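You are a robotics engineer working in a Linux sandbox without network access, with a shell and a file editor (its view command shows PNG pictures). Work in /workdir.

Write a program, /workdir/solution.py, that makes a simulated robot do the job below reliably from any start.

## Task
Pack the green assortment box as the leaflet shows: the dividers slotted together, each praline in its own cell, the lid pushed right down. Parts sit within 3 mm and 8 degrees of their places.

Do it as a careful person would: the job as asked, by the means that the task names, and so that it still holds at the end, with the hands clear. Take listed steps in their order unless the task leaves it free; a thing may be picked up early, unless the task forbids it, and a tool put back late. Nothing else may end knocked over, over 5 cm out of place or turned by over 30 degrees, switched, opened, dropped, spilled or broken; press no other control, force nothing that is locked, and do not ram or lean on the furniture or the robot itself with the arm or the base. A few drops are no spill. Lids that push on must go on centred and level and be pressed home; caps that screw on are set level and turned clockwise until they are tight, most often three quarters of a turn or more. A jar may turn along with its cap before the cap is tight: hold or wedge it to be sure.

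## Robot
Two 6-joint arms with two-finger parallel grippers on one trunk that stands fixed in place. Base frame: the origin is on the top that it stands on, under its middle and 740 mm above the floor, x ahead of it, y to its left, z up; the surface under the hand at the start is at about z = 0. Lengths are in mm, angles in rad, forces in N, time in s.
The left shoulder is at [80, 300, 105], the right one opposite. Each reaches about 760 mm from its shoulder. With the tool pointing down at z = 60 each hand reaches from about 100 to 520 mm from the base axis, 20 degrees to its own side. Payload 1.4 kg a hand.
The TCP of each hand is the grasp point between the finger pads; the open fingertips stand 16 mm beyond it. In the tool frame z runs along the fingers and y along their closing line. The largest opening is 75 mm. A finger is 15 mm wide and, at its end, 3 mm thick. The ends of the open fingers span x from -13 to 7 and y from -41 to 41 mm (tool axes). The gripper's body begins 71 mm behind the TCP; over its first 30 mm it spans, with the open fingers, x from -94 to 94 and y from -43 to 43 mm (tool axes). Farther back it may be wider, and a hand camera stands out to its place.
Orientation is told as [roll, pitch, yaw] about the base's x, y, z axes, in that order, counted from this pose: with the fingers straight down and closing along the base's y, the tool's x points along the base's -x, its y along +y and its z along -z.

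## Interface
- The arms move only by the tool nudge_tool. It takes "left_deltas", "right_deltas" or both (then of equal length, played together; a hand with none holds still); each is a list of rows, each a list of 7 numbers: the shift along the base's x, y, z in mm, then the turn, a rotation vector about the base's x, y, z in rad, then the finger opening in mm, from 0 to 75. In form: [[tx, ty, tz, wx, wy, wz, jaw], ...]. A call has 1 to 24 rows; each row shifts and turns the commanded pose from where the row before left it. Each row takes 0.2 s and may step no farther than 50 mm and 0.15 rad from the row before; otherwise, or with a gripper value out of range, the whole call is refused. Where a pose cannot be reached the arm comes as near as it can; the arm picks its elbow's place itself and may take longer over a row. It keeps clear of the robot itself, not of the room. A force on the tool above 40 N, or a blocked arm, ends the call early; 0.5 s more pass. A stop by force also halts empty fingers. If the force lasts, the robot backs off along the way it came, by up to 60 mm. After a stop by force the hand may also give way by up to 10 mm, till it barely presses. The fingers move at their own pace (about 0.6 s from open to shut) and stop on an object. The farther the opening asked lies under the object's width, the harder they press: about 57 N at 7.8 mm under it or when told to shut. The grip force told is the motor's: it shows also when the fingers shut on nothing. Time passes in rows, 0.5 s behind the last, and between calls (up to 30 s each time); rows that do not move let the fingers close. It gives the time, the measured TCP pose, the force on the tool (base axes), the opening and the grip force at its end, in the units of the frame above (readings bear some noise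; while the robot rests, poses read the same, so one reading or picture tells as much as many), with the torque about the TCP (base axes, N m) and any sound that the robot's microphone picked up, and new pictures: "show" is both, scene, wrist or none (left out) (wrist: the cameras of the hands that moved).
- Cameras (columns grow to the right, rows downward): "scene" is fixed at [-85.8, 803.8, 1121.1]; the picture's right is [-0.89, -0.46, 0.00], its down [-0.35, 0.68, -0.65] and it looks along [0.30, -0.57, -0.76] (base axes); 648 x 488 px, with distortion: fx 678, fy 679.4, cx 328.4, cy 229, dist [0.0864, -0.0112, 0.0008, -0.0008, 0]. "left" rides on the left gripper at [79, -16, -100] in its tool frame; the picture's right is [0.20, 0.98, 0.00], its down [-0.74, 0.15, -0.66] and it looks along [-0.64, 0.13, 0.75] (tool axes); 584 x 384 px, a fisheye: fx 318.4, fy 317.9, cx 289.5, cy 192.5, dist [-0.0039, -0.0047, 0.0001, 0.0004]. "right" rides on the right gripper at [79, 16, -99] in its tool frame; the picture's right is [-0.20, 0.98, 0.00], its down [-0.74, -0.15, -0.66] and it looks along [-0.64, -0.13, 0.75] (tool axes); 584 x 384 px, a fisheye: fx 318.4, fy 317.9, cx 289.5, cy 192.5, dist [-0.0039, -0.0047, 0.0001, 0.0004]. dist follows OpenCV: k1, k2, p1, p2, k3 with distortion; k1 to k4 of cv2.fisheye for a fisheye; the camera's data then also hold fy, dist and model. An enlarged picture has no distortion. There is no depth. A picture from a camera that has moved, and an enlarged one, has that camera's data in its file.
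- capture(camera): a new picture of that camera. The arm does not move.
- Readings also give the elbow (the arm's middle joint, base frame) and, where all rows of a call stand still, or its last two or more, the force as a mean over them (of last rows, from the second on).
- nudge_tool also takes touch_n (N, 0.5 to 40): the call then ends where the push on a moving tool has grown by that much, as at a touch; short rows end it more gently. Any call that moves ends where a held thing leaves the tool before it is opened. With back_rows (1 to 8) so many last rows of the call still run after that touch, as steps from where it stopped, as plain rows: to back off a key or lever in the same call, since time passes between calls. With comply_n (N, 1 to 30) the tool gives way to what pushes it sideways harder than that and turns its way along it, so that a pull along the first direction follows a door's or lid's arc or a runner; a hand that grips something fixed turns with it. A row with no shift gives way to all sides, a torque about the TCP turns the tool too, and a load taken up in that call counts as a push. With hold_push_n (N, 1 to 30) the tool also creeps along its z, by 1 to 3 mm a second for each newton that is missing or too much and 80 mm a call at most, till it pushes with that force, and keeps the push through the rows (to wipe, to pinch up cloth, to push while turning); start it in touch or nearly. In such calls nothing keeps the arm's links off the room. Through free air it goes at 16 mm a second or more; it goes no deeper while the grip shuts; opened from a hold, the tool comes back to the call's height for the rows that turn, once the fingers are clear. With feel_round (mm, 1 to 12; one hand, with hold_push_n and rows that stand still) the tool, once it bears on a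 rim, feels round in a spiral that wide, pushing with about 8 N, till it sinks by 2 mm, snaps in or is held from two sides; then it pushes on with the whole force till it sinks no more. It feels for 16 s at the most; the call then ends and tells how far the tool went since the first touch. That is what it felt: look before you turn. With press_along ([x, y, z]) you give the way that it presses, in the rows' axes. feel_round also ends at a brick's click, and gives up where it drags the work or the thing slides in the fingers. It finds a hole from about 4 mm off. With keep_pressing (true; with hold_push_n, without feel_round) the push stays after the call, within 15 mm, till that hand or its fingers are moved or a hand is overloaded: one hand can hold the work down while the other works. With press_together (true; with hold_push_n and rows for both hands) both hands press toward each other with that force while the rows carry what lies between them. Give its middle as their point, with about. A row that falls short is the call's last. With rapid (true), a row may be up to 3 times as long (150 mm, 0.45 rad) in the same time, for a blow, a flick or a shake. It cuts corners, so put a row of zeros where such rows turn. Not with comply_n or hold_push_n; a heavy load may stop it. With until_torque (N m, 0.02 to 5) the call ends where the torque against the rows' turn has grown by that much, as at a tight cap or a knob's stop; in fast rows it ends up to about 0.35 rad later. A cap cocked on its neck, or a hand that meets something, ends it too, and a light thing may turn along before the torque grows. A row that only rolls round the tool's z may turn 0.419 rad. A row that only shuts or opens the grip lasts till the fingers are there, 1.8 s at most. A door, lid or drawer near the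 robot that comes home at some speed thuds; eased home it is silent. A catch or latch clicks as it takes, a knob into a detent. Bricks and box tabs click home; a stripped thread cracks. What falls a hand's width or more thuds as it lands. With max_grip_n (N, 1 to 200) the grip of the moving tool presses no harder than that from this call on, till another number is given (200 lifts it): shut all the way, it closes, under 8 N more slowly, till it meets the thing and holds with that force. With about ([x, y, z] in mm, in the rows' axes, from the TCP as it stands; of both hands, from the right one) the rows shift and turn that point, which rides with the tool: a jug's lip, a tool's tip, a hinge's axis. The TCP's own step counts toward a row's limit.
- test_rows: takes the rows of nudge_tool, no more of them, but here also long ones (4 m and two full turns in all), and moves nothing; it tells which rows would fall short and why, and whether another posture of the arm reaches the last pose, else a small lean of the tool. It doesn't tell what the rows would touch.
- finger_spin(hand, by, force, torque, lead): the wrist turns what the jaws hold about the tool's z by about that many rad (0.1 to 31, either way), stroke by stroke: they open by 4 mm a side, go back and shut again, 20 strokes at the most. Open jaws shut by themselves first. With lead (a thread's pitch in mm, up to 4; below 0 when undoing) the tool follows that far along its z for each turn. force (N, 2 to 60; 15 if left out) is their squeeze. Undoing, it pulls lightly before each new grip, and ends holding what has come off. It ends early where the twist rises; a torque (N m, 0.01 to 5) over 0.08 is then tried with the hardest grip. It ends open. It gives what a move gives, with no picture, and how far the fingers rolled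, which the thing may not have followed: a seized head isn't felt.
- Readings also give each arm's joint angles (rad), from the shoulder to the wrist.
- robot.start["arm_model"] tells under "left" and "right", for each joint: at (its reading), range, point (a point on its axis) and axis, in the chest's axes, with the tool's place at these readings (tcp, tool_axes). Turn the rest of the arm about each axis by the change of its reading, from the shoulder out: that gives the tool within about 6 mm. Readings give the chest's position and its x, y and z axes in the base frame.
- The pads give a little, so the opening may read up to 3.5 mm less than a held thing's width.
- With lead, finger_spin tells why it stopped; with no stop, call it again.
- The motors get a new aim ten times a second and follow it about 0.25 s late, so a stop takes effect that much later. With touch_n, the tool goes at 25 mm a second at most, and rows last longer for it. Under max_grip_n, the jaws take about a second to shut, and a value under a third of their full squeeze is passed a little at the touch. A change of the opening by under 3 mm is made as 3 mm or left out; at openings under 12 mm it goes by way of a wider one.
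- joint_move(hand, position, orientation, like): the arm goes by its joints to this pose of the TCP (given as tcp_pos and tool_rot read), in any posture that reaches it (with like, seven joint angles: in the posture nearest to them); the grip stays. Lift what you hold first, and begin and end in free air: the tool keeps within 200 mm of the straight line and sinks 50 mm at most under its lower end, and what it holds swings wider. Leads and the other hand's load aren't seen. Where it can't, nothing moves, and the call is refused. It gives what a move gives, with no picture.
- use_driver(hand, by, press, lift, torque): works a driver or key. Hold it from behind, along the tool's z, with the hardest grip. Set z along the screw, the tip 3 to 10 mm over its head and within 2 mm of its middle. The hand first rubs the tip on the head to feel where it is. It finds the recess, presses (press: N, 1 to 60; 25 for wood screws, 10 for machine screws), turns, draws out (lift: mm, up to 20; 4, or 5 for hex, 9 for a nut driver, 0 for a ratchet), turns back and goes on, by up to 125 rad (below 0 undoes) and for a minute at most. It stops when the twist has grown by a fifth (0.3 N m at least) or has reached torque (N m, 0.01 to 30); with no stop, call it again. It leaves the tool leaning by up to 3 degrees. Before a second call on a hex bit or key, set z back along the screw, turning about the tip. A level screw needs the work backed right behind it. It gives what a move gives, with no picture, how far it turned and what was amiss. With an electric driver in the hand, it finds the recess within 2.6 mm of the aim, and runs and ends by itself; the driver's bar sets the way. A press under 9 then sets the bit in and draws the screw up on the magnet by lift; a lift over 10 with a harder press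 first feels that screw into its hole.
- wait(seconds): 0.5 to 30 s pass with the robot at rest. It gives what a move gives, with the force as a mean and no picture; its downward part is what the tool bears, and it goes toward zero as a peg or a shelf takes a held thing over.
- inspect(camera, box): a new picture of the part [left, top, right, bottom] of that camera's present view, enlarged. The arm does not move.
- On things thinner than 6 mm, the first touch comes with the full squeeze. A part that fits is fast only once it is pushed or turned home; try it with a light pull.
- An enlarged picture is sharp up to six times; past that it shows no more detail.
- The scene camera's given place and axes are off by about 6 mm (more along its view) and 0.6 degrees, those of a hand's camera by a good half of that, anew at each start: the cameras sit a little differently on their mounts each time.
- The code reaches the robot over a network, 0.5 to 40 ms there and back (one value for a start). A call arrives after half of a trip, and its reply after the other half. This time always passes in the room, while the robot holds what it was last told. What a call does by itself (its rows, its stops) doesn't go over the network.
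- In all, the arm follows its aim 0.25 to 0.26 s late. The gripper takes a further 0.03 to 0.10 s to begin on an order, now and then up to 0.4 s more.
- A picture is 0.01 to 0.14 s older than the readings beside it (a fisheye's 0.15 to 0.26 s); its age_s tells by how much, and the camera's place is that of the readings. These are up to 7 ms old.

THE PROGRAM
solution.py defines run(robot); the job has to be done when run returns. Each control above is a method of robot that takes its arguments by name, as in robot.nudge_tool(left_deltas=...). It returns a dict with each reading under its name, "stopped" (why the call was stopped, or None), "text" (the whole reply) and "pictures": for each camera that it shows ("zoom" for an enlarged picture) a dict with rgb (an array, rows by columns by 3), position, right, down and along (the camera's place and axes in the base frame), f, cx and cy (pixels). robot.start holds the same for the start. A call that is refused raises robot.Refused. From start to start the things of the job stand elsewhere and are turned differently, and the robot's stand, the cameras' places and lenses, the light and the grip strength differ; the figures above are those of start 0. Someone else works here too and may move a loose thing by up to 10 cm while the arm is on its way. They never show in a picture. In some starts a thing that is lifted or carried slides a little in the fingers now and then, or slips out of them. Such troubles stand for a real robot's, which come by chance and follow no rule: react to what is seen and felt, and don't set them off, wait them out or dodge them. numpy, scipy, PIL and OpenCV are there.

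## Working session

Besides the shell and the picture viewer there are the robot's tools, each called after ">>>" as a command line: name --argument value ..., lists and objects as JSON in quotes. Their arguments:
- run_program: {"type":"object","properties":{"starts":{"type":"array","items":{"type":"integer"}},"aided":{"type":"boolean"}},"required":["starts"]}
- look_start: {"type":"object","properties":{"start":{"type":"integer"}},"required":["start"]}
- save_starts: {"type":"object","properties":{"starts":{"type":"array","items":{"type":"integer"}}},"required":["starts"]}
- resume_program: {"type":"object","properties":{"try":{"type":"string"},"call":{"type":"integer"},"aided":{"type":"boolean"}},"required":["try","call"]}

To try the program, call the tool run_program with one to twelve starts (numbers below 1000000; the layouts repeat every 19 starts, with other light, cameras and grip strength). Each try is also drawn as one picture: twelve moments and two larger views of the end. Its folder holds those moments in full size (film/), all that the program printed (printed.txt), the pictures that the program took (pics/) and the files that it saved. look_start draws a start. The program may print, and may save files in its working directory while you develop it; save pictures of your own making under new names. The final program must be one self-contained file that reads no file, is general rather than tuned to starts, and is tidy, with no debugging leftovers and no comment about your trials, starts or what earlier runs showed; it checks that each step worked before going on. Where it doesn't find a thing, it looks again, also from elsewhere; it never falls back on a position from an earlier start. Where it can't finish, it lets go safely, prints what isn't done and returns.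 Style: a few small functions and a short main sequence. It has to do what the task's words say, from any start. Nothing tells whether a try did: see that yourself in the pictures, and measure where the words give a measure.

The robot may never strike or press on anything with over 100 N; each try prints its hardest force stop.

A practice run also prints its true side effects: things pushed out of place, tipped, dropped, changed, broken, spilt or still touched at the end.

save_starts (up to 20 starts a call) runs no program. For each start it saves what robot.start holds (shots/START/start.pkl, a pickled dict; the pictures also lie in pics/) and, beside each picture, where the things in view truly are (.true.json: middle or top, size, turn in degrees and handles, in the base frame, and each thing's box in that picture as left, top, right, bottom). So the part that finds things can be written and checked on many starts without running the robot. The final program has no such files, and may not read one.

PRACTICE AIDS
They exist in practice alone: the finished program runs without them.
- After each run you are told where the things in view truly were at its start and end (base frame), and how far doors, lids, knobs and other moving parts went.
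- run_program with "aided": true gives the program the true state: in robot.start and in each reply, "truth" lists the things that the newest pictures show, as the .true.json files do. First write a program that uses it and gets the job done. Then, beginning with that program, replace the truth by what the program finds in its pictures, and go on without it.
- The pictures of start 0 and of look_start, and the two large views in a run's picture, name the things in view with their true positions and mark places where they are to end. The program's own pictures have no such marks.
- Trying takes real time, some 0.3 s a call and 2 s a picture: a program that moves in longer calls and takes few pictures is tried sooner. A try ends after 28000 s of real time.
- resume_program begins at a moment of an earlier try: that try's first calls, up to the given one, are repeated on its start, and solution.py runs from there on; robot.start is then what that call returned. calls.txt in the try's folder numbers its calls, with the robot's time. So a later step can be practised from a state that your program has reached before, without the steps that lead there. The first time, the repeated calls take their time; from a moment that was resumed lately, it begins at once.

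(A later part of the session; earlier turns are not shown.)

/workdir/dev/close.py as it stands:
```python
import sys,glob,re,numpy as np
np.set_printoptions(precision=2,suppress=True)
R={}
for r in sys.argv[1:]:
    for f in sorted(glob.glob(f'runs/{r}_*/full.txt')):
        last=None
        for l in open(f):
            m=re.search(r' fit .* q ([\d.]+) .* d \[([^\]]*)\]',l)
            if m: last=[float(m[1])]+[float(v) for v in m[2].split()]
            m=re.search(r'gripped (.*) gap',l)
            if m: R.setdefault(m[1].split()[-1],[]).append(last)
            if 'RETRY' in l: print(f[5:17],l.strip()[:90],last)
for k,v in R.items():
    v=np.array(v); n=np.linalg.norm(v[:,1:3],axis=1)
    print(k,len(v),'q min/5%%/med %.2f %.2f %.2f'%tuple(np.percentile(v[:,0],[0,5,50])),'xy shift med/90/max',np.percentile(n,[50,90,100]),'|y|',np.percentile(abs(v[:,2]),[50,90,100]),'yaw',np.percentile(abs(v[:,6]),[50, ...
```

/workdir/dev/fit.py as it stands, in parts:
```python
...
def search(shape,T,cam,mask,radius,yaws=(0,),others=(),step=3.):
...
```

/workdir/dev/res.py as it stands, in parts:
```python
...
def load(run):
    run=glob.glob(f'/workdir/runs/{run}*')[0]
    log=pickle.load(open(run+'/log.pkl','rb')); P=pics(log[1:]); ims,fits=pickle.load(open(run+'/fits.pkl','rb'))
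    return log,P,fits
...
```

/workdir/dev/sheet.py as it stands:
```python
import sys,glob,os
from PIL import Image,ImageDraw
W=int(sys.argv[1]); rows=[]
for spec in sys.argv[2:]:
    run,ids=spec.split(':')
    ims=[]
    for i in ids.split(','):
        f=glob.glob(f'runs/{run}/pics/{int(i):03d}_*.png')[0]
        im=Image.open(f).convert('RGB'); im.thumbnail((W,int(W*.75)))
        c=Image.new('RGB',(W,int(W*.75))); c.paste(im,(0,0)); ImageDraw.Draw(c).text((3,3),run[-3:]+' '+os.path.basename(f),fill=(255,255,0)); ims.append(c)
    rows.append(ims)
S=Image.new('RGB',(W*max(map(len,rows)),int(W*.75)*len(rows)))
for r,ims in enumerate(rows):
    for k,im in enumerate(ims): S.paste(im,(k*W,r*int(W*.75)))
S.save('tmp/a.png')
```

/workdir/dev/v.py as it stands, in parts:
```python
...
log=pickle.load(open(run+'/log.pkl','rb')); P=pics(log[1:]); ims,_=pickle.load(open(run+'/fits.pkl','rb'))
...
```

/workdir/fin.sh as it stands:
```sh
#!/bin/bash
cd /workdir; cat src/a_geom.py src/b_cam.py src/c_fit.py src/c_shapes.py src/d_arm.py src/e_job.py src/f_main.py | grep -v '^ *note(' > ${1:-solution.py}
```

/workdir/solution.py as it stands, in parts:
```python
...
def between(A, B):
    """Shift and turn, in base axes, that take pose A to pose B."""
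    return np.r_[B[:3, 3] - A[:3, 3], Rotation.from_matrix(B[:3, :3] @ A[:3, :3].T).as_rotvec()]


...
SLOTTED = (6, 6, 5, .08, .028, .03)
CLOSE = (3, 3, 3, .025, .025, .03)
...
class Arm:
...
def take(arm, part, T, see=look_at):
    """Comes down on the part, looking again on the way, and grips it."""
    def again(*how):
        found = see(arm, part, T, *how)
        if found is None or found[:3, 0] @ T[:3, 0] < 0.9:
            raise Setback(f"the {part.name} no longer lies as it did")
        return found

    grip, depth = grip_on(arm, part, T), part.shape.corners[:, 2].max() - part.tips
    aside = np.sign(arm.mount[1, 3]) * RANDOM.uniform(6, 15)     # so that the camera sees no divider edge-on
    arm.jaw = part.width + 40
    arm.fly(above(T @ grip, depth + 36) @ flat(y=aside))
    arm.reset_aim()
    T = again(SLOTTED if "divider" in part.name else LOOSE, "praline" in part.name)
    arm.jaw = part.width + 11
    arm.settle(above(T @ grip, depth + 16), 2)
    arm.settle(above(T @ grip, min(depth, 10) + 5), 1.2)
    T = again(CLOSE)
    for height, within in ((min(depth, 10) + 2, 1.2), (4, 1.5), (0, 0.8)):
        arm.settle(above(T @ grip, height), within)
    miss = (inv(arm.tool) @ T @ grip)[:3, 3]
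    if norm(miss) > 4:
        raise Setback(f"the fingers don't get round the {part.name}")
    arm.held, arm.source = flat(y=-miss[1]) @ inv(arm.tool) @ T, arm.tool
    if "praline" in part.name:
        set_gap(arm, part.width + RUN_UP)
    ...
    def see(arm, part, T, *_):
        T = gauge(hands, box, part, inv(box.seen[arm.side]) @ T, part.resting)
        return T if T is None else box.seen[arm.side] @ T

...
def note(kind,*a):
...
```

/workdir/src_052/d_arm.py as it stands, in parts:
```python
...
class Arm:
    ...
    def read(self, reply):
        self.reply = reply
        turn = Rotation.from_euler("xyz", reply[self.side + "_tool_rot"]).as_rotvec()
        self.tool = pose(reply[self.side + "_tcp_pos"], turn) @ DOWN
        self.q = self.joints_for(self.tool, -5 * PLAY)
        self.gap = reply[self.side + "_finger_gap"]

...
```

View /workdir/tmp/a.png

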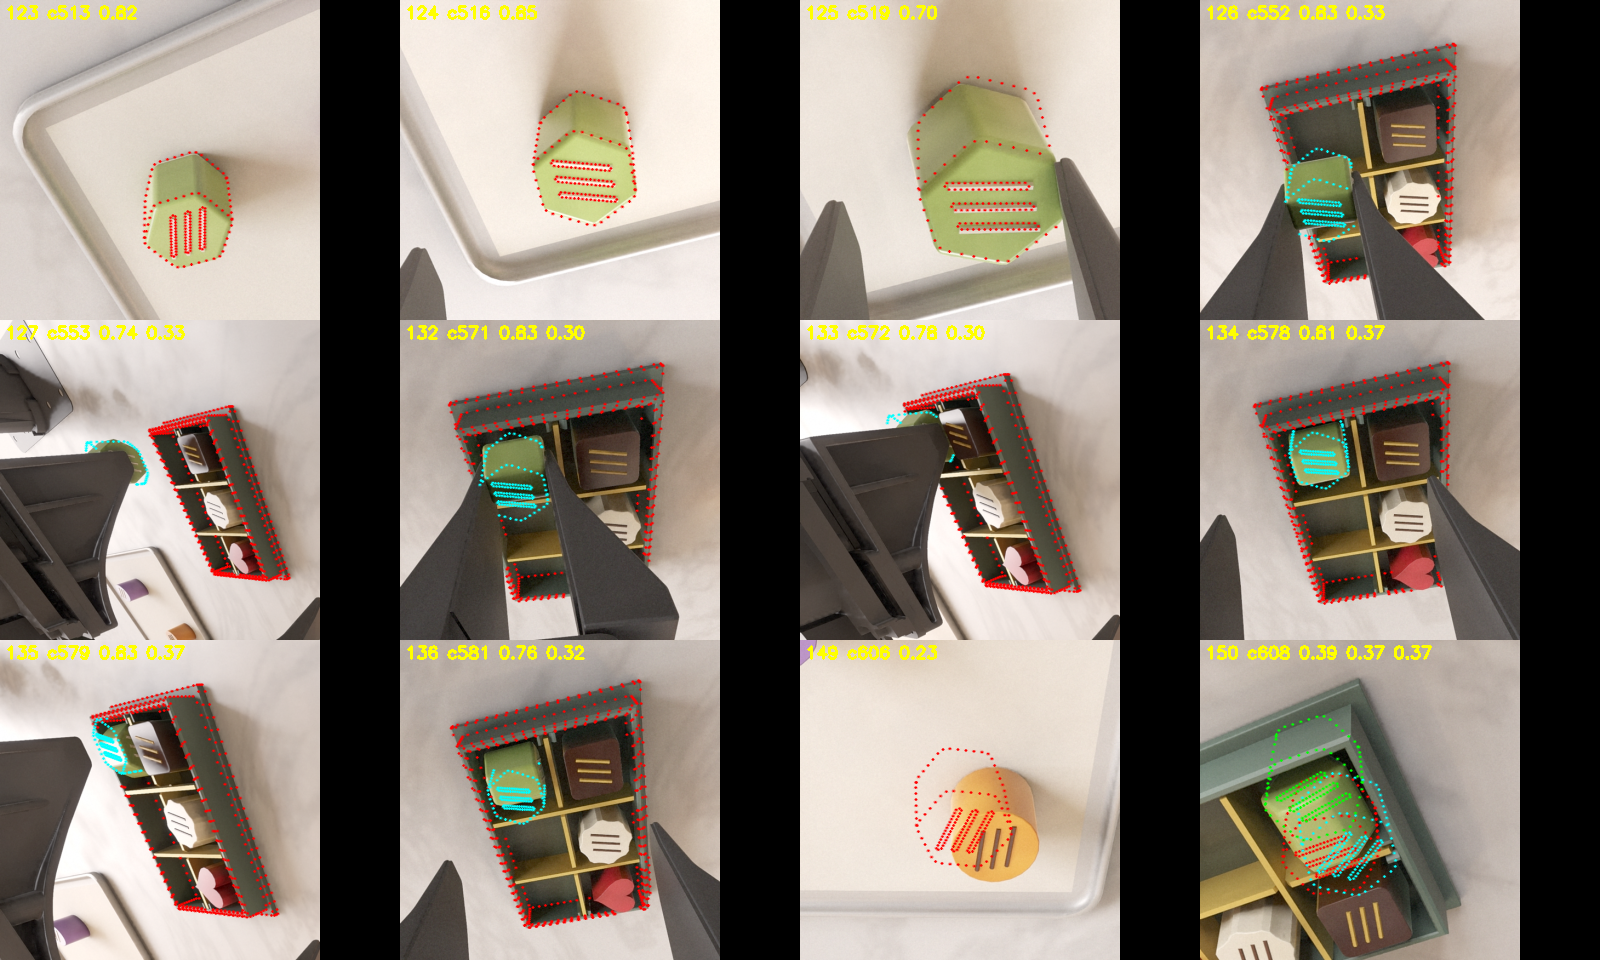

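```bash
cd /workdir; python3 - <<'EOF'
import pickle,numpy as np
np.set_printoptions(precision=2,suppress=True,linewidth=200)
L=pickle.load(open('/workdir/runs/053_start137/log.pkl','rb'))
for i in range(510,531):
    n,k,o=L[i]
    tr=[ {a:b for a,b in t.items() if a not in('box','name','size','boxes')} for t in o.get('truth',[]) if 'pist' in t['name']]
    if 'right_finger_gap' in o: print(i,n[:6],o['time'],'gap',o['right_finger_gap'],o['right_tcp_pos'],o['right_tool_rot'],'F',o['right_contact_force'],len(k.get('right_deltas',[])),o['right_joint angles'])
    if n=='inspect': print(i,'   ',str(tr)[:200])
for i in (517,518):
    print(np.array(L[i][1]['right_deltas']))
F=pickle.load(open('/workdir/runs/053_start137/fits.pkl','rb'))[1]
for f in F:
    if f[4][0][0] in (123,124,125): print(f[4][0][0],f[2][:3,3],f[2][:3,2])
EOF
python3 dev/sheet.py 500 053_start137:$(ls runs/053_start137/pics/*.png | xargs -n1 basename | cut -d_ -f1 | awk '$1+0>=545 && $1+0<=600 {printf "%s%d", (n++?",":""), $1}' | cut -d, -f1-4)
```

```text
510 nudge_ 568.6 gap 75.0 [214.6, -266.3, 153.5] [0.004, -0.017, 0.194] F [2.6, 1.2, 1.4] 15 [0.208, -0.274, 0.0, 1.944, 1.454, 1.567, 0.014]
512 nudge_ 571.4 gap 75.0 [219.9, -340.5, 121.5] [-0.004, 0.014, -0.253] F [0.1, 0.4, 0.4] 8 [-0.246, -0.229, 0.0, 2.044, 1.34, 1.574, 0.007]
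513     [{'centre': [273.0, -355.0, 16.0], 'yaw': -96.0, 'tilt': 0, 'foot_top_z': [4.0, 28.0]}]
514 nudge_ 576.1 gap 65.9 [276.8, -349.1, 72.2] [-0.056, 0.031, -1.686] F [1.0, -0.6, -1.8] 17 [-0.422, -0.073, 0.0, 2.115, 1.162, 1.559, 1.262]
515 joint_ 576.8 gap 65.9 [276.6, -348.8, 72.3] [-0.057, 0.031, -1.682] F [0.6, 0.6, -0.1] 0 [-0.421, -0.073, 0.0, 2.114, 1.164, 1.559, 1.26]
516     [{'centre': [273.0, -355.0, 16.0], 'yaw': -96.0, 'tilt': 0, 'foot_top_z': [4.0, 28.0]}]
517 nudge_ 578.8 gap 37.0 [273.0, -349.4, 58.2] [-0.039, 0.037, -1.696] F [0.4, -0.1, 0.0] 4 [-0.438, -0.087, 0.0, 2.185, 1.091, 1.548, 1.257]
518 nudge_ 580.1 gap 37.0 [273.4, -349.6, 44.4] [-0.043, 0.042, -1.7] F [0.4, 0.1, -0.2] 4 [-0.442, -0.063, 0.0, 2.222, 1.037, 1.545, 1.257]
519     [{'centre': [275.0, -355.0, 17.0], 'yaw': -96.0, 'tilt': 8, 'foot_top_z': [4.0, 31.0]}]
520 nudge_ 581.5 gap 37.0 [281.7, -352.2, 39.8] [-0.071, 0.073, -1.662] F [0.3, -0.7, -1.2] 3 [-0.445, 0.021, 0.0, 2.168, 1.045, 1.527, 1.211]
521 nudge_ 582.4 gap 37.0 [280.3, -352.1, 44.6] [-0.061, 0.07, -1.653] F [-1.0, -0.1, 0.2] 2 [-0.447, 0.0, 0.0, 2.168, 1.054, 1.527, 1.203]
522 nudge_ 583.3 gap 37.0 [279.2, -351.4, 41.1] [-0.077, 0.077, -1.655] F [1.0, 0.9, -1.8] 2 [-0.447, 0.017, 0.0, 2.168, 1.054, 1.525, 1.203]
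523 nudge_ 584.2 gap 37.0 [277.7, -350.9, 35.1] [-0.075, 0.077, -1.655] F [-1.8, 1.8, -0.8] 2 [-0.447, 0.021, 0.0, 2.192, 1.028, 1.525, 1.201]
524 nudge_ 585.1 gap 37.0 [280.0, -351.6, 33.6] [-0.075, 0.079, -1.655] F [2.1, -0.3, -0.3] 2 [-0.447, 0.03, 0.0, 2.187, 1.023, 1.525, 1.203]
525 nudge_ 586.0 gap 37.0 [278.7, -352.0, 31.2] [-0.077, 0.073, -1.655] F [0.1, 2.0, -1.6] 2 [-0.447, 0.03, 0.0, 2.196, 1.012, 1.529, 1.201]
526 nudge_ 587.0 gap 37.0 [279.3, -352.4, 31.2] [-0.074, 0.073, -1.653] F [-0.9, 0.6, -0.8] 2 [-0.447, 0.031, 0.0, 2.196, 1.011, 1.529, 1.201]
527 nudge_ 587.9 gap 37.0 [280.0, -351.8, 31.2] [-0.071, 0.071, -1.651] F [0.7, 0.0, -1.1] 2 [-0.445, 0.031, 0.0, 2.196, 1.007, 1.529, 1.201]
528 nudge_ 588.6 gap 37.0 [280.0, -351.8, 31.2] [-0.071, 0.071, -1.651] F [1.3, 1.0, -0.9] 1 [-0.445, 0.031, 0.0, 2.196, 1.007, 1.529, 1.201]
529 nudge_ 589.5 gap 29.1 [280.1, -351.9, 31.2] [-0.071, 0.071, -1.651] F [-0.4, 0.5, -0.3] 1 [-0.445, 0.031, 0.0, 2.196, 1.007, 1.529, 1.201]
530 nudge_ 590.2 gap 29.1 [280.1, -351.9, 31.2] [-0.071, 0.071, -1.651] F [1.1, -0.6, -1.8] 1 [-0.445, 0.031, 0.0, 2.196, 1.007, 1.529, 1.201]
[[ 0.29 -0.01 -5.63  0.   -0.04 -0.   36.7 ]
 [-1.27 -0.25 -7.85  0.   -0.01 -0.01 36.7 ]
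 [ 0.    0.    0.    0.    0.    0.   36.7 ]
 [ 0.13 -0.83 -0.29 -0.01  0.03 -0.   36.7 ]]
[[ -2.66   2.68 -14.52   0.02   0.02  -0.    36.7 ]
 [  0.24   0.18  -6.68  -0.    -0.     0.    36.7 ]
 [  0.     0.     0.     0.     0.     0.    36.7 ]
 [  2.51  -2.91   9.43  -0.02  -0.02  -0.    36.7 ]]
123 [ 268.28 -348.19   -1.35] [ 0.03 -0.03  1.  ]
124 [ 273.23 -348.14    0.77] [ 0.03 -0.04  1.  ]
125 [ 277.5  -349.42    1.57] [ 0.07 -0.08  0.99]
```

```bash
cd /workdir; cat > dev/gaps.py <<'EOF'
import glob,re,sys
n=0
for f in sorted(glob.glob('runs/0[345]*/full.txt')):
    g=None
    for l in open(f):
        m=re.search(r'\[(\d+)\] gripped (\w+) praline gap ([\d.]+) F ([\d.]+)',l)
        if m: g=m; n+=1; continue
        if 'gripped' in l or 'STEP' in l: g=None
        m=re.search(r'in box .* held \[([^\]]*)\].* gap ([\d.]+)',l)
        if m and g:
            z=float(m[1].split()[2])
            if abs(float(m[2])-float(g[3]))>0.5 or z>29.3: print(f[5:18],g[1],g[2],g[3],'F',g[4],'->',m[2],'held',m[1]); g=None
            g=None
print(n)
EOF
python3 dev/gaps.py | tail -40; cat dev/m_res.py
cat > dev/m_watch.py <<'EOF'


def run(robot):
    def tell(tag):
        o = robot.capture(camera="right")
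        print(tag, o.get("time"), [(t["centre"], t["tilt"], t["yaw"]) for t in o["truth"] if "pist" in t["name"]], "one:")
    tell("now")
    for k in range(3):
        robot.wait(seconds=0.7)
        tell("wait")
    for row in ([-2.66, 2.68, -14.52, .02, .02, 0, 36.7], [.24, .18, -6.68, 0, 0, 0, 36.7], [2.51, -2.91, 9.43, -.02, -.02, 0, 36.7]):
        o = robot.nudge_tool(right_deltas=[row])
        print(o["right_tcp_pos"], o["right_contact_force"], "one:")
        tell("row")
    for k in range(2):
        robot.wait(seconds=0.7)
        tell("wait")
EOF
cat src/a_geom.py dev/m_watch.py > solution.py
```

```text
046_start119/ 854 violet 20.4 F 7.1 -> 20.4 held -0.2 -0.6 29.6  0.6 -0.8  1.1
046_start120/ 315 raspberry 21.8 F 7.7 -> 21.8 held -1.2 -0.2 30.2 -0.3  0.6 -1.3
046_start120/ 417 white 25.0 F 5.1 -> 25.0 held -0.4  0.5 30.7 -0.2  0.2  0.4
046_start121/ 667 dark 21.8 F 9.3 -> 21.8 held  0.2  0.5 31.6 -0.5  0.6 -0.4
046_start121/ 775 dark 21.8 F 9.2 -> 21.8 held  1.1  0.6 35.4 -0.1  0.2 -0.8
046_start121/ 899 dark 22.1 F 7.5 -> 22.1 held -1.4  0.2 33.2  0.8 -0.4 -0.7
046_start121/ 1009 dark 21.8 F 9.8 -> 21.8 held -0.2 -0.7 34.6  0.6 -0.7 -0.4
049_start130/ 304 raspberry 21.8 F 7.4 -> 21.8 held -1.4 -0.4 31.1  0.3  0.5 -1.6
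049_start130/ 360 white 24.8 F 7.3 -> 24.8 held -1.5  0.2 29.4 -0.9 -1.1 -0. 
049_start130/ 409 dark 21.8 F 9.9 -> 21.8 held -1.2  1.2 31.  -0.6 -1.  -0.5
049_start130/ 571 violet 20.7 F 8.0 -> 20.7 held -0.2  0.5 29.9  0.   0.2  0.6
049_start133/ 342 raspberry 21.8 F 7.9 -> 21.8 held -0.6 -0.3 30.9  0.1  0.8 -0.7
049_start133/ 401 white 24.8 F 7.5 -> 24.8 held -0.5 -0.1 30.  -0.7 -0.5 -0.3
049_start133/ 453 dark 21.8 F 9.4 -> 21.8 held  0.1  0.5 30.   0.4  0.5 -0.2
049_start133/ 581 pistachio 23.7 F 7.6 -> 23.7 held  1.1 -0.1 37.4  0.3  1.  -0.4
049_start133/ 669 violet 20.7 F 8.6 -> 20.7 held -1.5  0.4 29.9  0.1  0.   0.9
053_start130/ 283 raspberry 21.8 F 8.2 -> 21.6 held -0.5 -0.3 34.1  0.  -0.4 -1.1
053_start130/ 347 white 24.8 F 7.0 -> 24.8 held -0.7 -0.1 29.8 -1.  -0.5 -0.7
053_start130/ 443 pistachio 23.7 F 9.8 -> 23.7 held -0.6 -0.2 31.7  0.1 -0.2  0.3
053_start130/ 506 orange 23.6 F 8.5 -> 20.6 held -1.  -0.7 30.  -0.9 -2.7 -0.1
053_start130/ 568 violet 20.7 F 8.9 -> 20.7 held -0.4  0.5 30.5 -0.   0.4  0.6
053_start133/ 345 raspberry 21.8 F 6.8 -> 21.8 held -1.2 -0.3 31.   0.3  0.8 -1.1
053_start133/ 402 white 24.8 F 7.1 -> 24.8 held -0.8  0.  30.1 -0.4 -1.2  0.1
053_start133/ 451 dark 22.2 F 7.8 -> 22.2 held -0.8  0.5 29.8  0.1  0.6 -0.4
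053_start133/ 510 pistachio 23.7 F 10.8 -> 23.7 held -2.2 -0.9 31.7  0.   0.8 -0.3
053_start133/ 627 violet 20.7 F 8.6 -> 20.7 held -1.3  0.5 29.4  0.  -0.3  0.6
053_start137/ 356 raspberry 21.7 F 8.6 -> 21.7 held -1.9 -0.4 31.2  0.4  0.7 -1.1
053_start137/ 413 white 24.9 F 7.4 -> 24.9 held -1.  -0.4 29.7  0.3 -0.8  0.1
053_start137/ 477 dark 21.9 F 8.3 -> 21.9 held -1.2 -0.7 29.7  0.6 -0.7 -0.3
053_start139/ 305 raspberry 21.6 F 7.8 -> 21.6 held -0.5 -0.3 32.3  0.   0.7 -1.7
053_start139/ 541 orange 23.5 F 7.4 -> 23.7 held -0.3  0.4 32.1 -2.1 -2.9  2.6
053_start139/ 603 violet 20.8 F 8.4 -> 20.8 held -0.  -0.4 29.4  0.4 -0.8  0.6
053_start141/ 299 raspberry 21.8 F 8.3 -> 21.8 held -1.7 -0.2 30.7  0.1  0.8 -1.1
053_start141/ 351 white 24.9 F 7.5 -> 24.9 held -1.4 -0.2 29.4 -0.3 -1.   0.2
053_start141/ 521 orange 23.8 F 7.7 -> 23.8 held  0.2 -0.5 29.4 -0.1 -0.8  0.3
053_start146/ 328 raspberry 22.2 F 5.7 -> 22.2 held -0.6 -0.5 31.6  0.9  0.3  0.3
053_start146/ 380 white 25.4 F 6.0 -> 25.4 held -1.  -0.1 30.5 -0.7  0.1  0.5
053_start146/ 541 orange 23.8 F 7.6 -> 23.8 held  0.5 -0.6 30.4  0.1 -0.5  0.8
053_start146/ 608 violet 21.4 F 5.5 -> 21.4 held -0.7 -0.1 29.8 -0.3 -0.7  0.2
640
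import pickle
def run(robot):
    base=pickle.load(open('/workdir/runs/049_start130/log.pkl','rb'))[0][2]
    now=robot.start; robot.start=base
    left=Arm(robot,'left'); left.read(now); left.calibrate()
    part=make_divider(False,flat())
    for k in (0,3,6,6,9,12,15,20):
        T=find(left,part,np.array([280,255.]) if k==0 else left.tool[:2,3])
        grip, depth = grip_on(left, part, T), part.shape.corners[:, 2].max() - part.tips
        left.jaw = part.width + 40
        left.fly(above(T @ grip, depth + 36)@flat(y=-k)); left.reset_aim()
        print('RETRY',k,look_at(left,part,T,SLOTTED) is not None)
        let_go(left)
    take(left,part,find(left,part,left.tool[:2,3])); lift(left,40); left.look()
```

>>> resume_program --try "053_start137" --call 517 --aided true

```text
start 137: the program ran to its end; ended at 587 s after 17 calls; force stops 0; side effects: none; picture: runs/054_start137/film.png
truly, at the start (base frame, mm): assortment box middle [229.0, -77.0, 11.0], turned -7.0 degrees; long divider middle [311.0, 195.0, 14.0], turned -90.0 degrees; short divider middle [231.0, 195.0, 14.0], turned -90.0 degrees; short divider middle [271.0, 195.0, 14.0], turned -90.0 degrees; dark praline middle [339.0, -295.0, 16.0], turned -62.0 degrees; white praline middle [273.0, -235.0, 16.0], turned -130.0 degrees; raspberry praline middle [339.0, -355.0, 16.0], turned -45.0 degrees; pistachio praline middle [273.0, -355.0, 16.0], turned -96.0 degrees; orange praline middle [339.0, -235.0, 16.0], turned -79.0 degrees; violet praline middle [273.0, -295.0, 16.0], turned -113.0 degrees; assortment box lid middle [372.0, 195.0, 35.0], turned -90.0 degrees; praline tray middle [306.0, -295.0, 4.0], turned -90.0 degrees; divider rack middle [306.0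, 195.0, 5.0], turned -90.0 degrees; leaflet middle [557.0, -134.0, 133.0], turned -78.0 degrees
truly, at the end (base frame, mm): assortment box middle [206.0, -26.0, 11.0], turned -6.0 degrees; long divider middle [206.0, -27.0, 13.0], turned -6.0 degrees; short divider middle [225.0, -28.0, 13.0], turned -96.0 degrees; short divider middle [188.0, -25.0, 13.0], turned -97.0 degrees; dark praline middle [170.0, -4.0, 16.0], turned -6.0 degrees; white praline middle [208.0, -8.0, 16.0], turned 174.0 degrees; raspberry praline middle [246.0, -12.0, 16.0], turned -8.0 degrees; pistachio praline middle [273.0, -355.0, 16.0], turned -96.0 degrees; orange praline middle [339.0, -235.0, 16.0], turned -79.0 degrees; violet praline middle [273.0, -295.0, 16.0], turned -113.0 degrees; assortment box lid middle [373.0, 195.0, 35.0], turned -90.0 degrees; praline tray middle [306.0, -295.0, 4.0], turned -90.0 degrees; divider rack middle [307.0, 195.0, 5.0], turned -90.0 degrees; leaflet middle [557.0, -134.0, 133.0], turned -78.0 degrees
now None [([273.0, -355.0, 16.0], 0, -96.0)] one:
wait None [([273.0, -355.0, 16.0], 0, -96.0)] one:
wait None [([273.0, -355.0, 16.0], 0, -96.0)] one:
wait None [([273.0, -355.0, 16.0], 0, -96.0)] one:
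[271.3, -349.0, 49.5] [0.8, 0.5, 2.1] one:
row None [([273.0, -355.0, 16.0], 0, -96.0)] one:
[272.1, -349.0, 42.0] [-0.5, 0.7, 3.5] one:
row None [([273.0, -355.0, 16.0], 0, -96.0)] one:
[272.8, -349.0, 41.4] [0.9, -0.8, -0.8] one:
row None [([273.0, -355.0, 16.0], 0, -96.0)] one:
wait None [([273.0, -355.0, 16.0], 0, -96.0)] one:
wait None [([273.0, -355.0, 16.0], 0, -96.0)] one:
```

```bash
cd /workdir; cat > dev/m_watch.py <<'EOF'


def run(robot):
    def tell(tag):
        o = robot.inspect(camera="right", box=[150, 100, 450, 330])
        print(tag, [(t["centre"], t["tilt"], t["yaw"]) for t in o["truth"] if "pist" in t["name"]], "one:")
    print(robot.start["text"][:60], robot.start["stopped"], [l for l in robot.start["text"].split("\n") if ":" not in l])
    tell("now")
    for k in range(5):
        o = robot.wait(seconds=0.5)
        tell(o["time"])
    robot.nudge_tool(right_deltas=[[0, 0, 15, 0, 0, 0, 36.7]] * 2)
    tell("up")
EOF
cat src/a_geom.py dev/m_watch.py > solution.py; python3 - <<'EOF'
import glob,re
n=0
for f in sorted(glob.glob('/workdir/runs/0*/full.txt')):
    g=None
    for l in open(f):
        m=re.search(r'\[(\d+)\] gripped (\w+) praline gap ([\d.]+) F ([\d.]+)',l)
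        if m: g=m; n+=1; continue
        if 'gripped' in l or 'STEP' in l: g=None
        m=re.search(r'in box .* held \[([^\]]*)\].* gap ([\d.]+)',l)
        if m and g and abs(float(m[2])-float(g[3]))>0.7: print(f[14:27],g[1],g[2],g[3],'F',g[4],'->',m[2],'held',m[1]); g=None
print(n)
EOF
```

```text
019_start0/fu 262 raspberry 21.4 F 7.9 -> 0.0 held -2.2 -0.3 41.2 -0.5  0.8 -2.7
021_start0/fu 306 raspberry 21.8 F 6.0 -> 17.5 held -0.6 -0.5 31.3  0.1  1.3  0. 
021_start0/fu 689 raspberry 18.5 F 3.4 -> 17.2 held -0.5  0.1 34.7 -0.7 -0.4  0.1
021_start3/fu 571 orange 21.6 F 14.4 -> 23.0 held  1.2  1.2 30.  -0.5  1.3  0.7
022_start4/fu 575 orange 22.8 F 9.8 -> 20.4 held  0.  -2.2 30.4 -2.2 -1.4  0.8
022_start8/fu 394 dark 20.6 F 15.7 -> 18.3 held  0.3 -2.5 28.7  0.7 -2.4 -0.4
033_start40/f 397 white 24.5 F 9.8 -> 23.7 held -0.9 -0.6 29.4 -0.1 -0.   0.2
034_start66/f 484 raspberry 19.1 F 19.2 -> 16.8 held -0.  -2.1 32.3 -0.  -0.6 -0.3
041_start74/f 277 raspberry 22.4 F 4.7 -> 21.1 held -1.6 -0.9 30.9  0.5  0.7  0.4
044_start104/ 623 violet 20.7 F 8.3 -> 18.8 held  1.7  1.4 35.  -0.5  0.3  1.9
045_start109/ 584 orange 23.8 F 7.0 -> 23.0 held  0.2 -0.8 29.5  0.4 -0.4  0.7
053_start130/ 506 orange 23.6 F 8.5 -> 20.6 held -1.  -0.7 30.  -0.9 -2.7 -0.1
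819
```

>>> resume_program --try "053_start137" --call 518 --aided true

```text
start 137: the program ran to its end; ended at 586 s after 13 calls; force stops 0; side effects: none; picture: runs/055_start137/film.png
truly, at the start (base frame, mm): assortment box middle [229.0, -77.0, 11.0], turned -7.0 degrees; long divider middle [311.0, 195.0, 14.0], turned -90.0 degrees; short divider middle [231.0, 195.0, 14.0], turned -90.0 degrees; short divider middle [271.0, 195.0, 14.0], turned -90.0 degrees; dark praline middle [339.0, -295.0, 16.0], turned -62.0 degrees; white praline middle [273.0, -235.0, 16.0], turned -130.0 degrees; raspberry praline middle [339.0, -355.0, 16.0], turned -45.0 degrees; pistachio praline middle [273.0, -355.0, 16.0], turned -96.0 degrees; orange praline middle [339.0, -235.0, 16.0], turned -79.0 degrees; violet praline middle [273.0, -295.0, 16.0], turned -113.0 degrees; assortment box lid middle [372.0, 195.0, 35.0], turned -90.0 degrees; praline tray middle [306.0, -295.0, 4.0], turned -90.0 degrees; divider rack middle [306.0, 195.0, 5.0], turned -90.0 degrees; leaflet middle [557.0, -134.0, 133.0], turned -78.0 degrees
truly, at the end (base frame, mm): assortment box middle [206.0, -26.0, 11.0], turned -6.0 degrees; long divider middle [206.0, -27.0, 13.0], turned -6.0 degrees; short divider middle [225.0, -28.0, 13.0], turned -96.0 degrees; short divider middle [188.0, -25.0, 13.0], turned -97.0 degrees; dark praline middle [170.0, -4.0, 16.0], turned -6.0 degrees; white praline middle [208.0, -8.0, 16.0], turned 174.0 degrees; raspberry praline middle [246.0, -12.0, 16.0], turned -8.0 degrees; pistachio praline middle [273.0, -355.0, 16.0], turned -96.0 degrees; orange praline middle [339.0, -235.0, 16.0], turned -79.0 degrees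; violet praline middle [273.0, -295.0, 16.0], turned -113.0 degrees; assortment box lid middle [373.0, 195.0, 35.0], turned -90.0 degrees; praline tray middle [306.0, -295.0, 4.0], turned -90.0 degrees; divider rack middle [307.0, 195.0, 5.0], turned -90.0 degrees; leaflet middle [557.0, -134.0, 133.0], turned -78.0 degrees
time: 580.1
left_tcp_pos: [266.3, 216.8, 116.4]
left_tool_ro None []
now [([275.0, -355.0, 17.0], 8, -96.0)] one:
581.1 [([275.0, -355.0, 17.0], 8, -96.0)] one:
582.2 [([275.0, -355.0, 17.0], 7, -96.0)] one:
583.2 [([273.0, -355.0, 16.0], 0, -96.0)] one:
584.2 [([273.0, -355.0, 16.0], 0, -96.0)] one:
585.3 [([273.0, -355.0, 16.0], 0, -96.0)] one:
up [([273.0, -355.0, 16.0], 0, -96.0)] one:
```

```bash
cd /workdir; python3 - <<'EOF'
import pickle
L=pickle.load(open('/workdir/runs/053_start130/log.pkl','rb'))
rows=L[509][1]['right_deltas']
open('dev/m_watch.py','w').write(f'''

ROWS={rows}
def run(robot):
    def tell(o): print(o["time"], o["right_tcp_pos"], "gap", o["right_finger_gap"], "F", o["right_grasp_force"], o["stopped"])
    tell(robot.start)
    for k in range(4): tell(robot.wait(seconds=1.5))
    for k in range(0,24,3): tell(robot.nudge_tool(right_deltas=ROWS[k:k+3]))
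''')
import numpy as np
np.set_printoptions(precision=2,suppress=True,linewidth=200)
print(np.array(rows)[:,[0,1,2,5]].T)
EOF
cat src/a_geom.py dev/m_watch.py > solution.py; grep -n "STEP\|in box" runs/053_start130/full.txt | grep -A1 "STEP.*praline" | cut -c1-150 | head -20; python3 dev/v.py 053_start130 "$(awk '/STEP orange/{p++} p==1 && /fit/{print $4}' runs/053_start130/full.txt | tr -d '[],' | uniq | sed -n '3,8p' | tr '\n' ',' | sed 's/,$//')" 6 260
```

```text
[[  0.26  -9.27  -8.05  -8.1   -8.1   -8.05  -7.96  -7.81  -7.62  -7.38  -7.11  -6.8   -6.46  -6.09  -5.7   -5.3   -4.88  -4.45  -4.03  -3.61  -3.19   0.95   0.     0.51]
 [ -0.21   3.69   4.24   4.68   5.12   5.54   5.95   6.34   6.7    7.03   7.32   7.58   7.79   7.97   8.09   8.16   8.19   8.16   8.08   7.95   7.76   0.02   0.     0.89]
 [ 19.79 -15.06   0.07   0.04   0.01  -0.02  -0.05  -0.08  -0.1   -0.12  -0.14  -0.15  -0.16  -0.17  -0.17  -0.17  -0.16  -0.15  -0.14  -0.12  -0.1   -7.44   0.     9.1 ]
 [  0.    -0.11  -0.11  -0.11  -0.11  -0.11  -0.11  -0.11  -0.11  -0.11  -0.11  -0.11  -0.11  -0.11  -0.11  -0.11  -0.11  -0.11  -0.11  -0.11  -0.11   0.     0.    -0.  ]]
133:[247] STEP raspberry praline
145:[290] in box [-4.5  1.3 37.   0.4  0.   0.1] held [-0.5 -0.3 34.1  0.  -0.4 -1.1] F [-0.4, 0.5, -0.7] gap 21.6
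--
166:[321] STEP white praline
175:[353] in box [ 5.  -1.  45.2  1.6  0.2  0.8] held [-0.7 -0.1 29.8 -1.  -0.5 -0.7] F [0.9, 0.5, 0.1] gap 24.8
--
191:[369] STEP dark praline
200:[399] in box [ 0.5 -1.  46.6 -0.   0.5  0.6] held [ 1.4  1.1 28.7  0.1  0.5  0.1] F [0.3, -0.5, -0.8] gap 21.8
--
216:[420] STEP pistachio praline
225:[449] in box [ 1.2 -2.8 41.6 -0.8 -0.2  0.3] held [-0.6 -0.2 31.7  0.1 -0.2  0.3] F [0.0, -0.3, 0.2] gap 23.7
--
241:[478] STEP orange praline
250:[512] in box [ 2.  -1.4 43.3  0.9 -2.6  0.6] held [-1.  -0.7 30.  -0.9 -2.7 -0.1] F [0.2, 0.4, -0.2] gap 20.6
--
286:[548] STEP violet praline
295:[574] in box [ 0.6  0.4 38.7  0.2  0.6 -1.4] held [-0.4  0.5 30.5 -0.   0.4  0.6] F [0.4, -1.3, -0.5] gap 20.7
--
311:[596] STEP raspberry praline
316:[599] STEP white praline
191
```

>>> resume_program --try "053_start130" --call 508 --aided true

```text
start 130: the program ran to its end; ended at 617 s after 12 calls; force stops 0; side effects: none; picture: runs/056_start130/film.png
truly, at the start (base frame, mm): assortment box middle [305.0, 144.0, 11.0], turned -19.0 degrees; long divider middle [291.0, 386.0, 14.0], turned -79.0 degrees; short divider middle [213.0, 370.0, 14.0], turned -79.0 degrees; short divider middle [252.0, 378.0, 14.0], turned -79.0 degrees; dark praline middle [339.0, -145.0, 16.0], turned -62.0 degrees; white praline middle [273.0, -85.0, 16.0], turned -130.0 degrees; raspberry praline middle [339.0, -205.0, 16.0], turned -45.0 degrees; pistachio praline middle [273.0, -205.0, 16.0], turned -96.0 degrees; orange praline middle [339.0, -85.0, 16.0], turned -79.0 degrees; violet praline middle [273.0, -145.0, 16.0], turned -113.0 degrees; assortment box lid middle [351.0, 398.0, 35.0], turned -79.0 degrees; divider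 rack middle [286.0, 385.0, 5.0], turned -79.0 degrees; praline tray middle [306.0, -145.0, 4.0], turned -90.0 degrees; leaflet middle [573.0, 101.0, 133.0], turned -97.0 degrees
truly, at the end (base frame, mm): assortment box middle [205.0, 31.0, 11.0], turned -19.0 degrees; long divider middle [205.0, 31.0, 13.0], turned 161.0 degrees; short divider middle [222.0, 25.0, 13.0], turned 71.0 degrees; short divider middle [187.0, 37.0, 13.0], turned 71.0 degrees; dark praline middle [235.0, 0.0, 16.0], turned 161.0 degrees; white praline middle [198.0, 12.0, 16.0], turned 159.0 degrees; raspberry praline middle [163.0, 26.0, 16.0], turned 159.0 degrees; pistachio praline middle [247.0, 37.0, 16.0], turned 161.0 degrees; orange praline middle [282.0, -21.0, 13.0], turned -179.0 degrees; violet praline middle [273.0, -145.0, 16.0], turned -113.0 degrees; assortment box lid middle [350.0, 397.0, 35.0], turned -79.0 degrees; divider rack middle [284.0, 385.0, 5.0], turned -79.0 degrees; praline tray middle [306.0, -145.0, 4.0], turned -90.0 degrees; leaflet middle [573.0, 101.0, 133.0], turned -97.0 degrees
598.4 [341.2, -87.8, 68.9] gap 23.6 F 8.0 None
600.4 [341.3, -87.7, 69.1] gap 23.6 F 8.5 None
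602.4 [341.4, -87.6, 69.2] gap 23.6 F 8.1 None
604.4 [341.5, -87.5, 69.3] gap 23.6 F 8.4 None
606.4 [341.5, -87.5, 69.4] gap 23.6 F 8.1 None
607.5 [326.2, -79.6, 78.8] gap 23.6 F 8.4 None
608.9 [300.4, -64.9, 79.6] gap 23.6 F 8.4 None
611.4 [277.0, -45.7, 79.0] gap 0.0 F 0.1 stopped in row 3 (right hand): the held thing left the tool; the commanded pose is now the measured one
612.5 [256.7, -26.8, 79.3] gap 0.0 F 0.1 None
613.6 [235.7, -3.0, 79.0] gap 0.0 F 0.1 None
614.7 [220.0, 19.6, 78.9] gap 0.0 F 0.0 None
615.8 [208.4, 43.3, 79.9] gap 0.0 F 0.0 None
616.9 [210.9, 47.2, 78.0] gap 0.0 F 0.1 None
```

View /workdir/tmp/a.png

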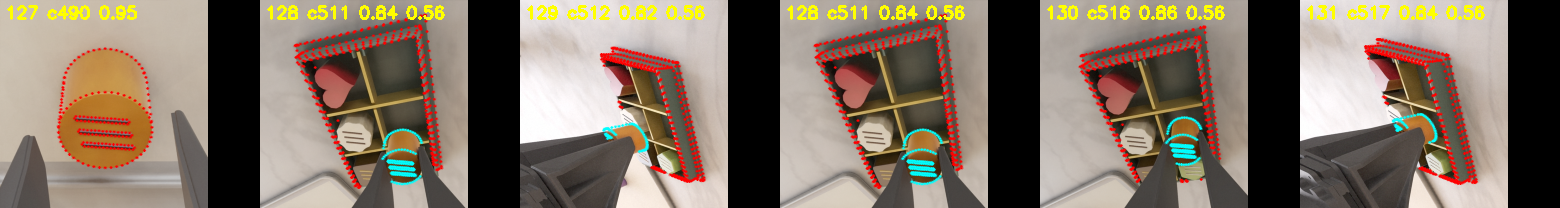

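```bash
cd /workdir; cat >> dev/close.py <<'EOF'
for k,v in R.items():
    v=np.array(v); a=np.linalg.norm(v[:,4:7],axis=1); s=np.linalg.norm(v[:,1:4],axis=1)
    print(k,'rot',np.percentile(a,[50,90,99]),np.sort(a)[-5:],'shift',np.percentile(s,[50,90,99]),np.sort(s)[-5:], 'low q',np.sort(v[:,0])[:5])
EOF
python3 dev/close.py 041 042 043 044 045 049 053 | tail -4; grep -n "REACH_MM =" src/*.py; grep -n -B3 -A12 "RETRY" runs/045_start110/full.txt | cut -c1-140 | head -24
```

```text
box rot [0.2  0.37 1.14] [0.37 0.49 0.49 0.73 1.63] shift [1.76 3.25 6.1 ] [3.37 3.9  4.11 4.2  8.43] low q [0.53 0.6  0.69 0.7  0.74]
divider rot [0.41 0.91 1.64] [1.49 1.53 1.63 1.77 1.96] shift [1.42 2.45 3.32] [3.16 3.26 3.28 4.53 4.77] low q [0.51 0.52 0.52 0.53 0.55]
praline rot [0.32 0.7  1.58] [1.57 1.66 1.82 1.92 3.89] shift [1.24 2.47 3.74] [3.74 3.75 3.78 4.02 4.57] low q [0.58 0.59 0.65 0.7  0.7 ]
lid rot [0.2  0.42 0.62] [0.45 0.45 0.61 0.62 0.63] shift [1.87 2.67 3.57] [2.84 2.89 3.15 3.27 4.15] low q [0.67 0.72 0.73 0.74 0.83]
src/a_geom.py:68:REACH_MM = np.array([1, 1, 1, 30, 30, 40])
139-[324] fit 276 [75] q 0.97 (0.98 0.97) tries 2 d [ 0.   0.1 -0.1  0.1  0.   0.2] at [ 338. -304.    5.]
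140-[327] fit 276 [76] q 0.92 (0.94 0.90) tries 2 d [-0.   0.   0.   0.   0.  -0.1] at [ 338. -303.    5.]
141-[333] fit 276 [77] q 0.22 (0.23 0.22) tries 18 d [ 2.5 -1.9  3.7  0.4 -0.2  0.3] at [ 338. -306.    9.]
142:[333] RETRY the raspberry praline no longer lies as it did [ 337.8 -302.8   50. ]
143-Trying the raspberry praline again, since the raspberry praline no longer lies as it did.
144-[341] fit 276 [79] q 0.97 (0.98 0.95) tries 2 d [-0.  -0.1  0.1 -0.1 -0.  -0.2] at [ 321. -278.    5.]
145-[344] fit 276 [80] q 0.89 (0.92 0.86) tries 2 d [-0.   0.   0.   0.1  0.   0.2] at [ 321. -277.    5.]
146-[351] fit 276 [81] q 0.91 (0.93 0.89) tries 2 d [-0.5  0.5 -0.2 -0.  -0.1  0.2] at [ 321. -277.    5.]
147-[358] gap 0.3
148-[360] gripped raspberry praline gap 21.8 F 7.3 held err [-0.5 -0.1 -0.7 -0.2  0.1 -0.1]
149-[365] fit 692 [82] q 0.82 (0.68 0.96) tries 2 d [-0.1 -0.8 -1.2 -0.   0.4  0. ] at [-0. -1. -1.]
150-[366] fit 692 [83] q 0.73 (0.63 0.82) tries 2 d [-2.1  1.2 -2.7  0.3  0.4  0. ] at [-2.  1. -3.]
151-[366] fit 276 [82, 83] q 0.85 (0.81 0.89) tries 2 d [ 2.1 -0.3 -2.3 -0.1  0.9  0.4] at [40. 22. 48.]
152-[366] in box [ 1.9  3.3 43.6  0.7  0.1  0.9] held [-1.6 -0.4 32.1  0.3  1.  -0.3] F [-0.4, -0.3, 0.4] gap 21.8
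153-[366] stage 0 3.95 23.71
154-[370] fit 692 [84] q 0.83 (0.72 0.93) tries 2 d [-0.6  0.4  0.5  0.2 -0.1  0.1] at [-1.  0.  1.]
```

```bash
cd /workdir; tail -6 runs/051_start130/full.txt | cut -c1-160; sed -n '/^def between/,/^$/p' src/a_geom.py; grep -h -B1 "gripped" runs/04[2-7]_*/full.txt | grep -A1 "FINAL" | grep -c gripped; python3 - <<'EOF'
import glob,re,numpy as np
# in-box re-takes: the last two FINAL readings before a grip
for f in sorted(glob.glob('/workdir/runs/04*/full.txt')):
    P=[]
    for l in open(f):
        m=re.search(r'FINAL (.*?) \[([^\]]*)\] held',l)
        if m: P.append(np.array(m[2].split(),float))
        elif 'STEP' in l or 'RETRY' in l: P=[]
        elif 'gripped' in l:
            if len(P)>=3: print(f[14:26],l.split()[2],round(float(np.linalg.norm((P[-1]-P[-2])[3:])),1),end=' | ')
            P=[]
EOF
```

```text
[86] fit 152 [24] q 0.80 (0.77 0.82) tries 2 d [-2.3  0.4  0.9  7.4  0.4  0. ] at [247. 366.   4.]
RETRY 20 True
[94] fit 152 [26] q 0.81 (0.83 0.78) tries 2 d [ 0.  -0.6 -1.9  5.5  1.6  0.3] at [246. 368.   3.]
[97] fit 152 [27] q 0.87 (0.88 0.87) tries 2 d [-2.4 -0.9 -0.3  6.5 -0.2  0.3] at [247. 366.   3.]
[106] fit 152 [28] q 0.74 (0.70 0.78) tries 2 d [ 0.6  0.6 -0.6  0.2  0.4 -0.3] at [247. 367.   2.]
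[118] gripped short divider gap 1.3 F 26.5 held err [ 0.2  0.1 -3.2  0.1 -0.  -0.2]
def between(A, B):
    """Shift and turn, in base axes, that take pose A to pose B."""
    return np.r_[B[:3, 3] - A[:3, 3], Rotation.from_matrix(B[:3, :3] @ A[:3, :3].T).as_rotvec()]

15
041_start66/ pistachio 0.1 | 041_start66/ lid 0.2 | 041_start77/ lid 0.4 | 042_start80/ short 0.3 | 042_start80/ short 0.4 | 042_start80/ short 1.6 | 042_start80/ short 0.4 | 042_start80/ short 1.5 | 042_start80/ short 0.8 | 042_start81/ dark 0.2 | 042_start81/ lid 0.2 | 042_start83/ pistachio 0.1 | 042_start84/ dark 0.2 | 042_start88/ pistachio 0.1 | 043_start97/ lid 0.4 | 044_start103 white 0.4 | 045_start109 pistachio 0.5 | 045_start109 orange 0.3 | 046_start117 dark 0.4 | 046_start117 orange 0.3 | 046_start121 lid 0.4 | 046_start121 lid 0.3 | 046_start121 lid 0.4 | 046_start121 lid 0.4 | 046_start121 lid 0.3 | 046_start121 lid 0.5 | 047_start118 lid 0.0 | 049_start133 pistachio 0.2 | 
```

```bash
cd /workdir; python3 - <<'EOF'
import sys; sys.path.insert(0,'dev')
p='src/d_arm.py'
import glob
for p in glob.glob('src/*.py'):
    s=open(p).read()
    if 'def again(*how):' in s:
        s=s.replace('''    """Comes down on the part, looking again on the way, and grips it."""
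    def again(*how):
        found = see(arm, part, T, *how)
        if found is None or found[:3, 0] @ T[:3, 0] < 0.9:''','''    """Comes down on the part, looking again on the way, and grips it unless it has moved or begun to lean."""
    def again(turn, *how):
        found = see(arm, part, T, *how)
        if found is None or norm(between(T, found)[3:]) > turn:''')
        s=s.replace('T = again(SLOTTED if','T = again(0.45, SLOTTED if').replace('T = again(CLOSE)','T = again(0.04, CLOSE)')
        open(p,'w').write(s); print(p)
EOF
./fin.sh; diff tmp/final_052.py solution.py; awk 'length>120' solution.py | wc -l; grep -c "note(" solution.py; python3 -c "import solution"
```

```text
src/e_job.py
802,803c802,803
<     """Comes down on the part, looking again on the way, and grips it."""
<     def again(*how):
---
>     """Comes down on the part, looking again on the way, and grips it unless it has moved or begun to lean."""
>     def again(turn, *how):
805c805
<         if found is None or found[:3, 0] @ T[:3, 0] < 0.9:
---
>         if found is None or norm(between(T, found)[3:]) > turn:
814c814
<     T = again(SLOTTED if "divider" in part.name else LOOSE, "praline" in part.name)
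---
>     T = again(0.45, SLOTTED if "divider" in part.name else LOOSE, "praline" in part.name)
818c818
<     T = again(CLOSE)
---
>     T = again(0.04, CLOSE)
0
0
```

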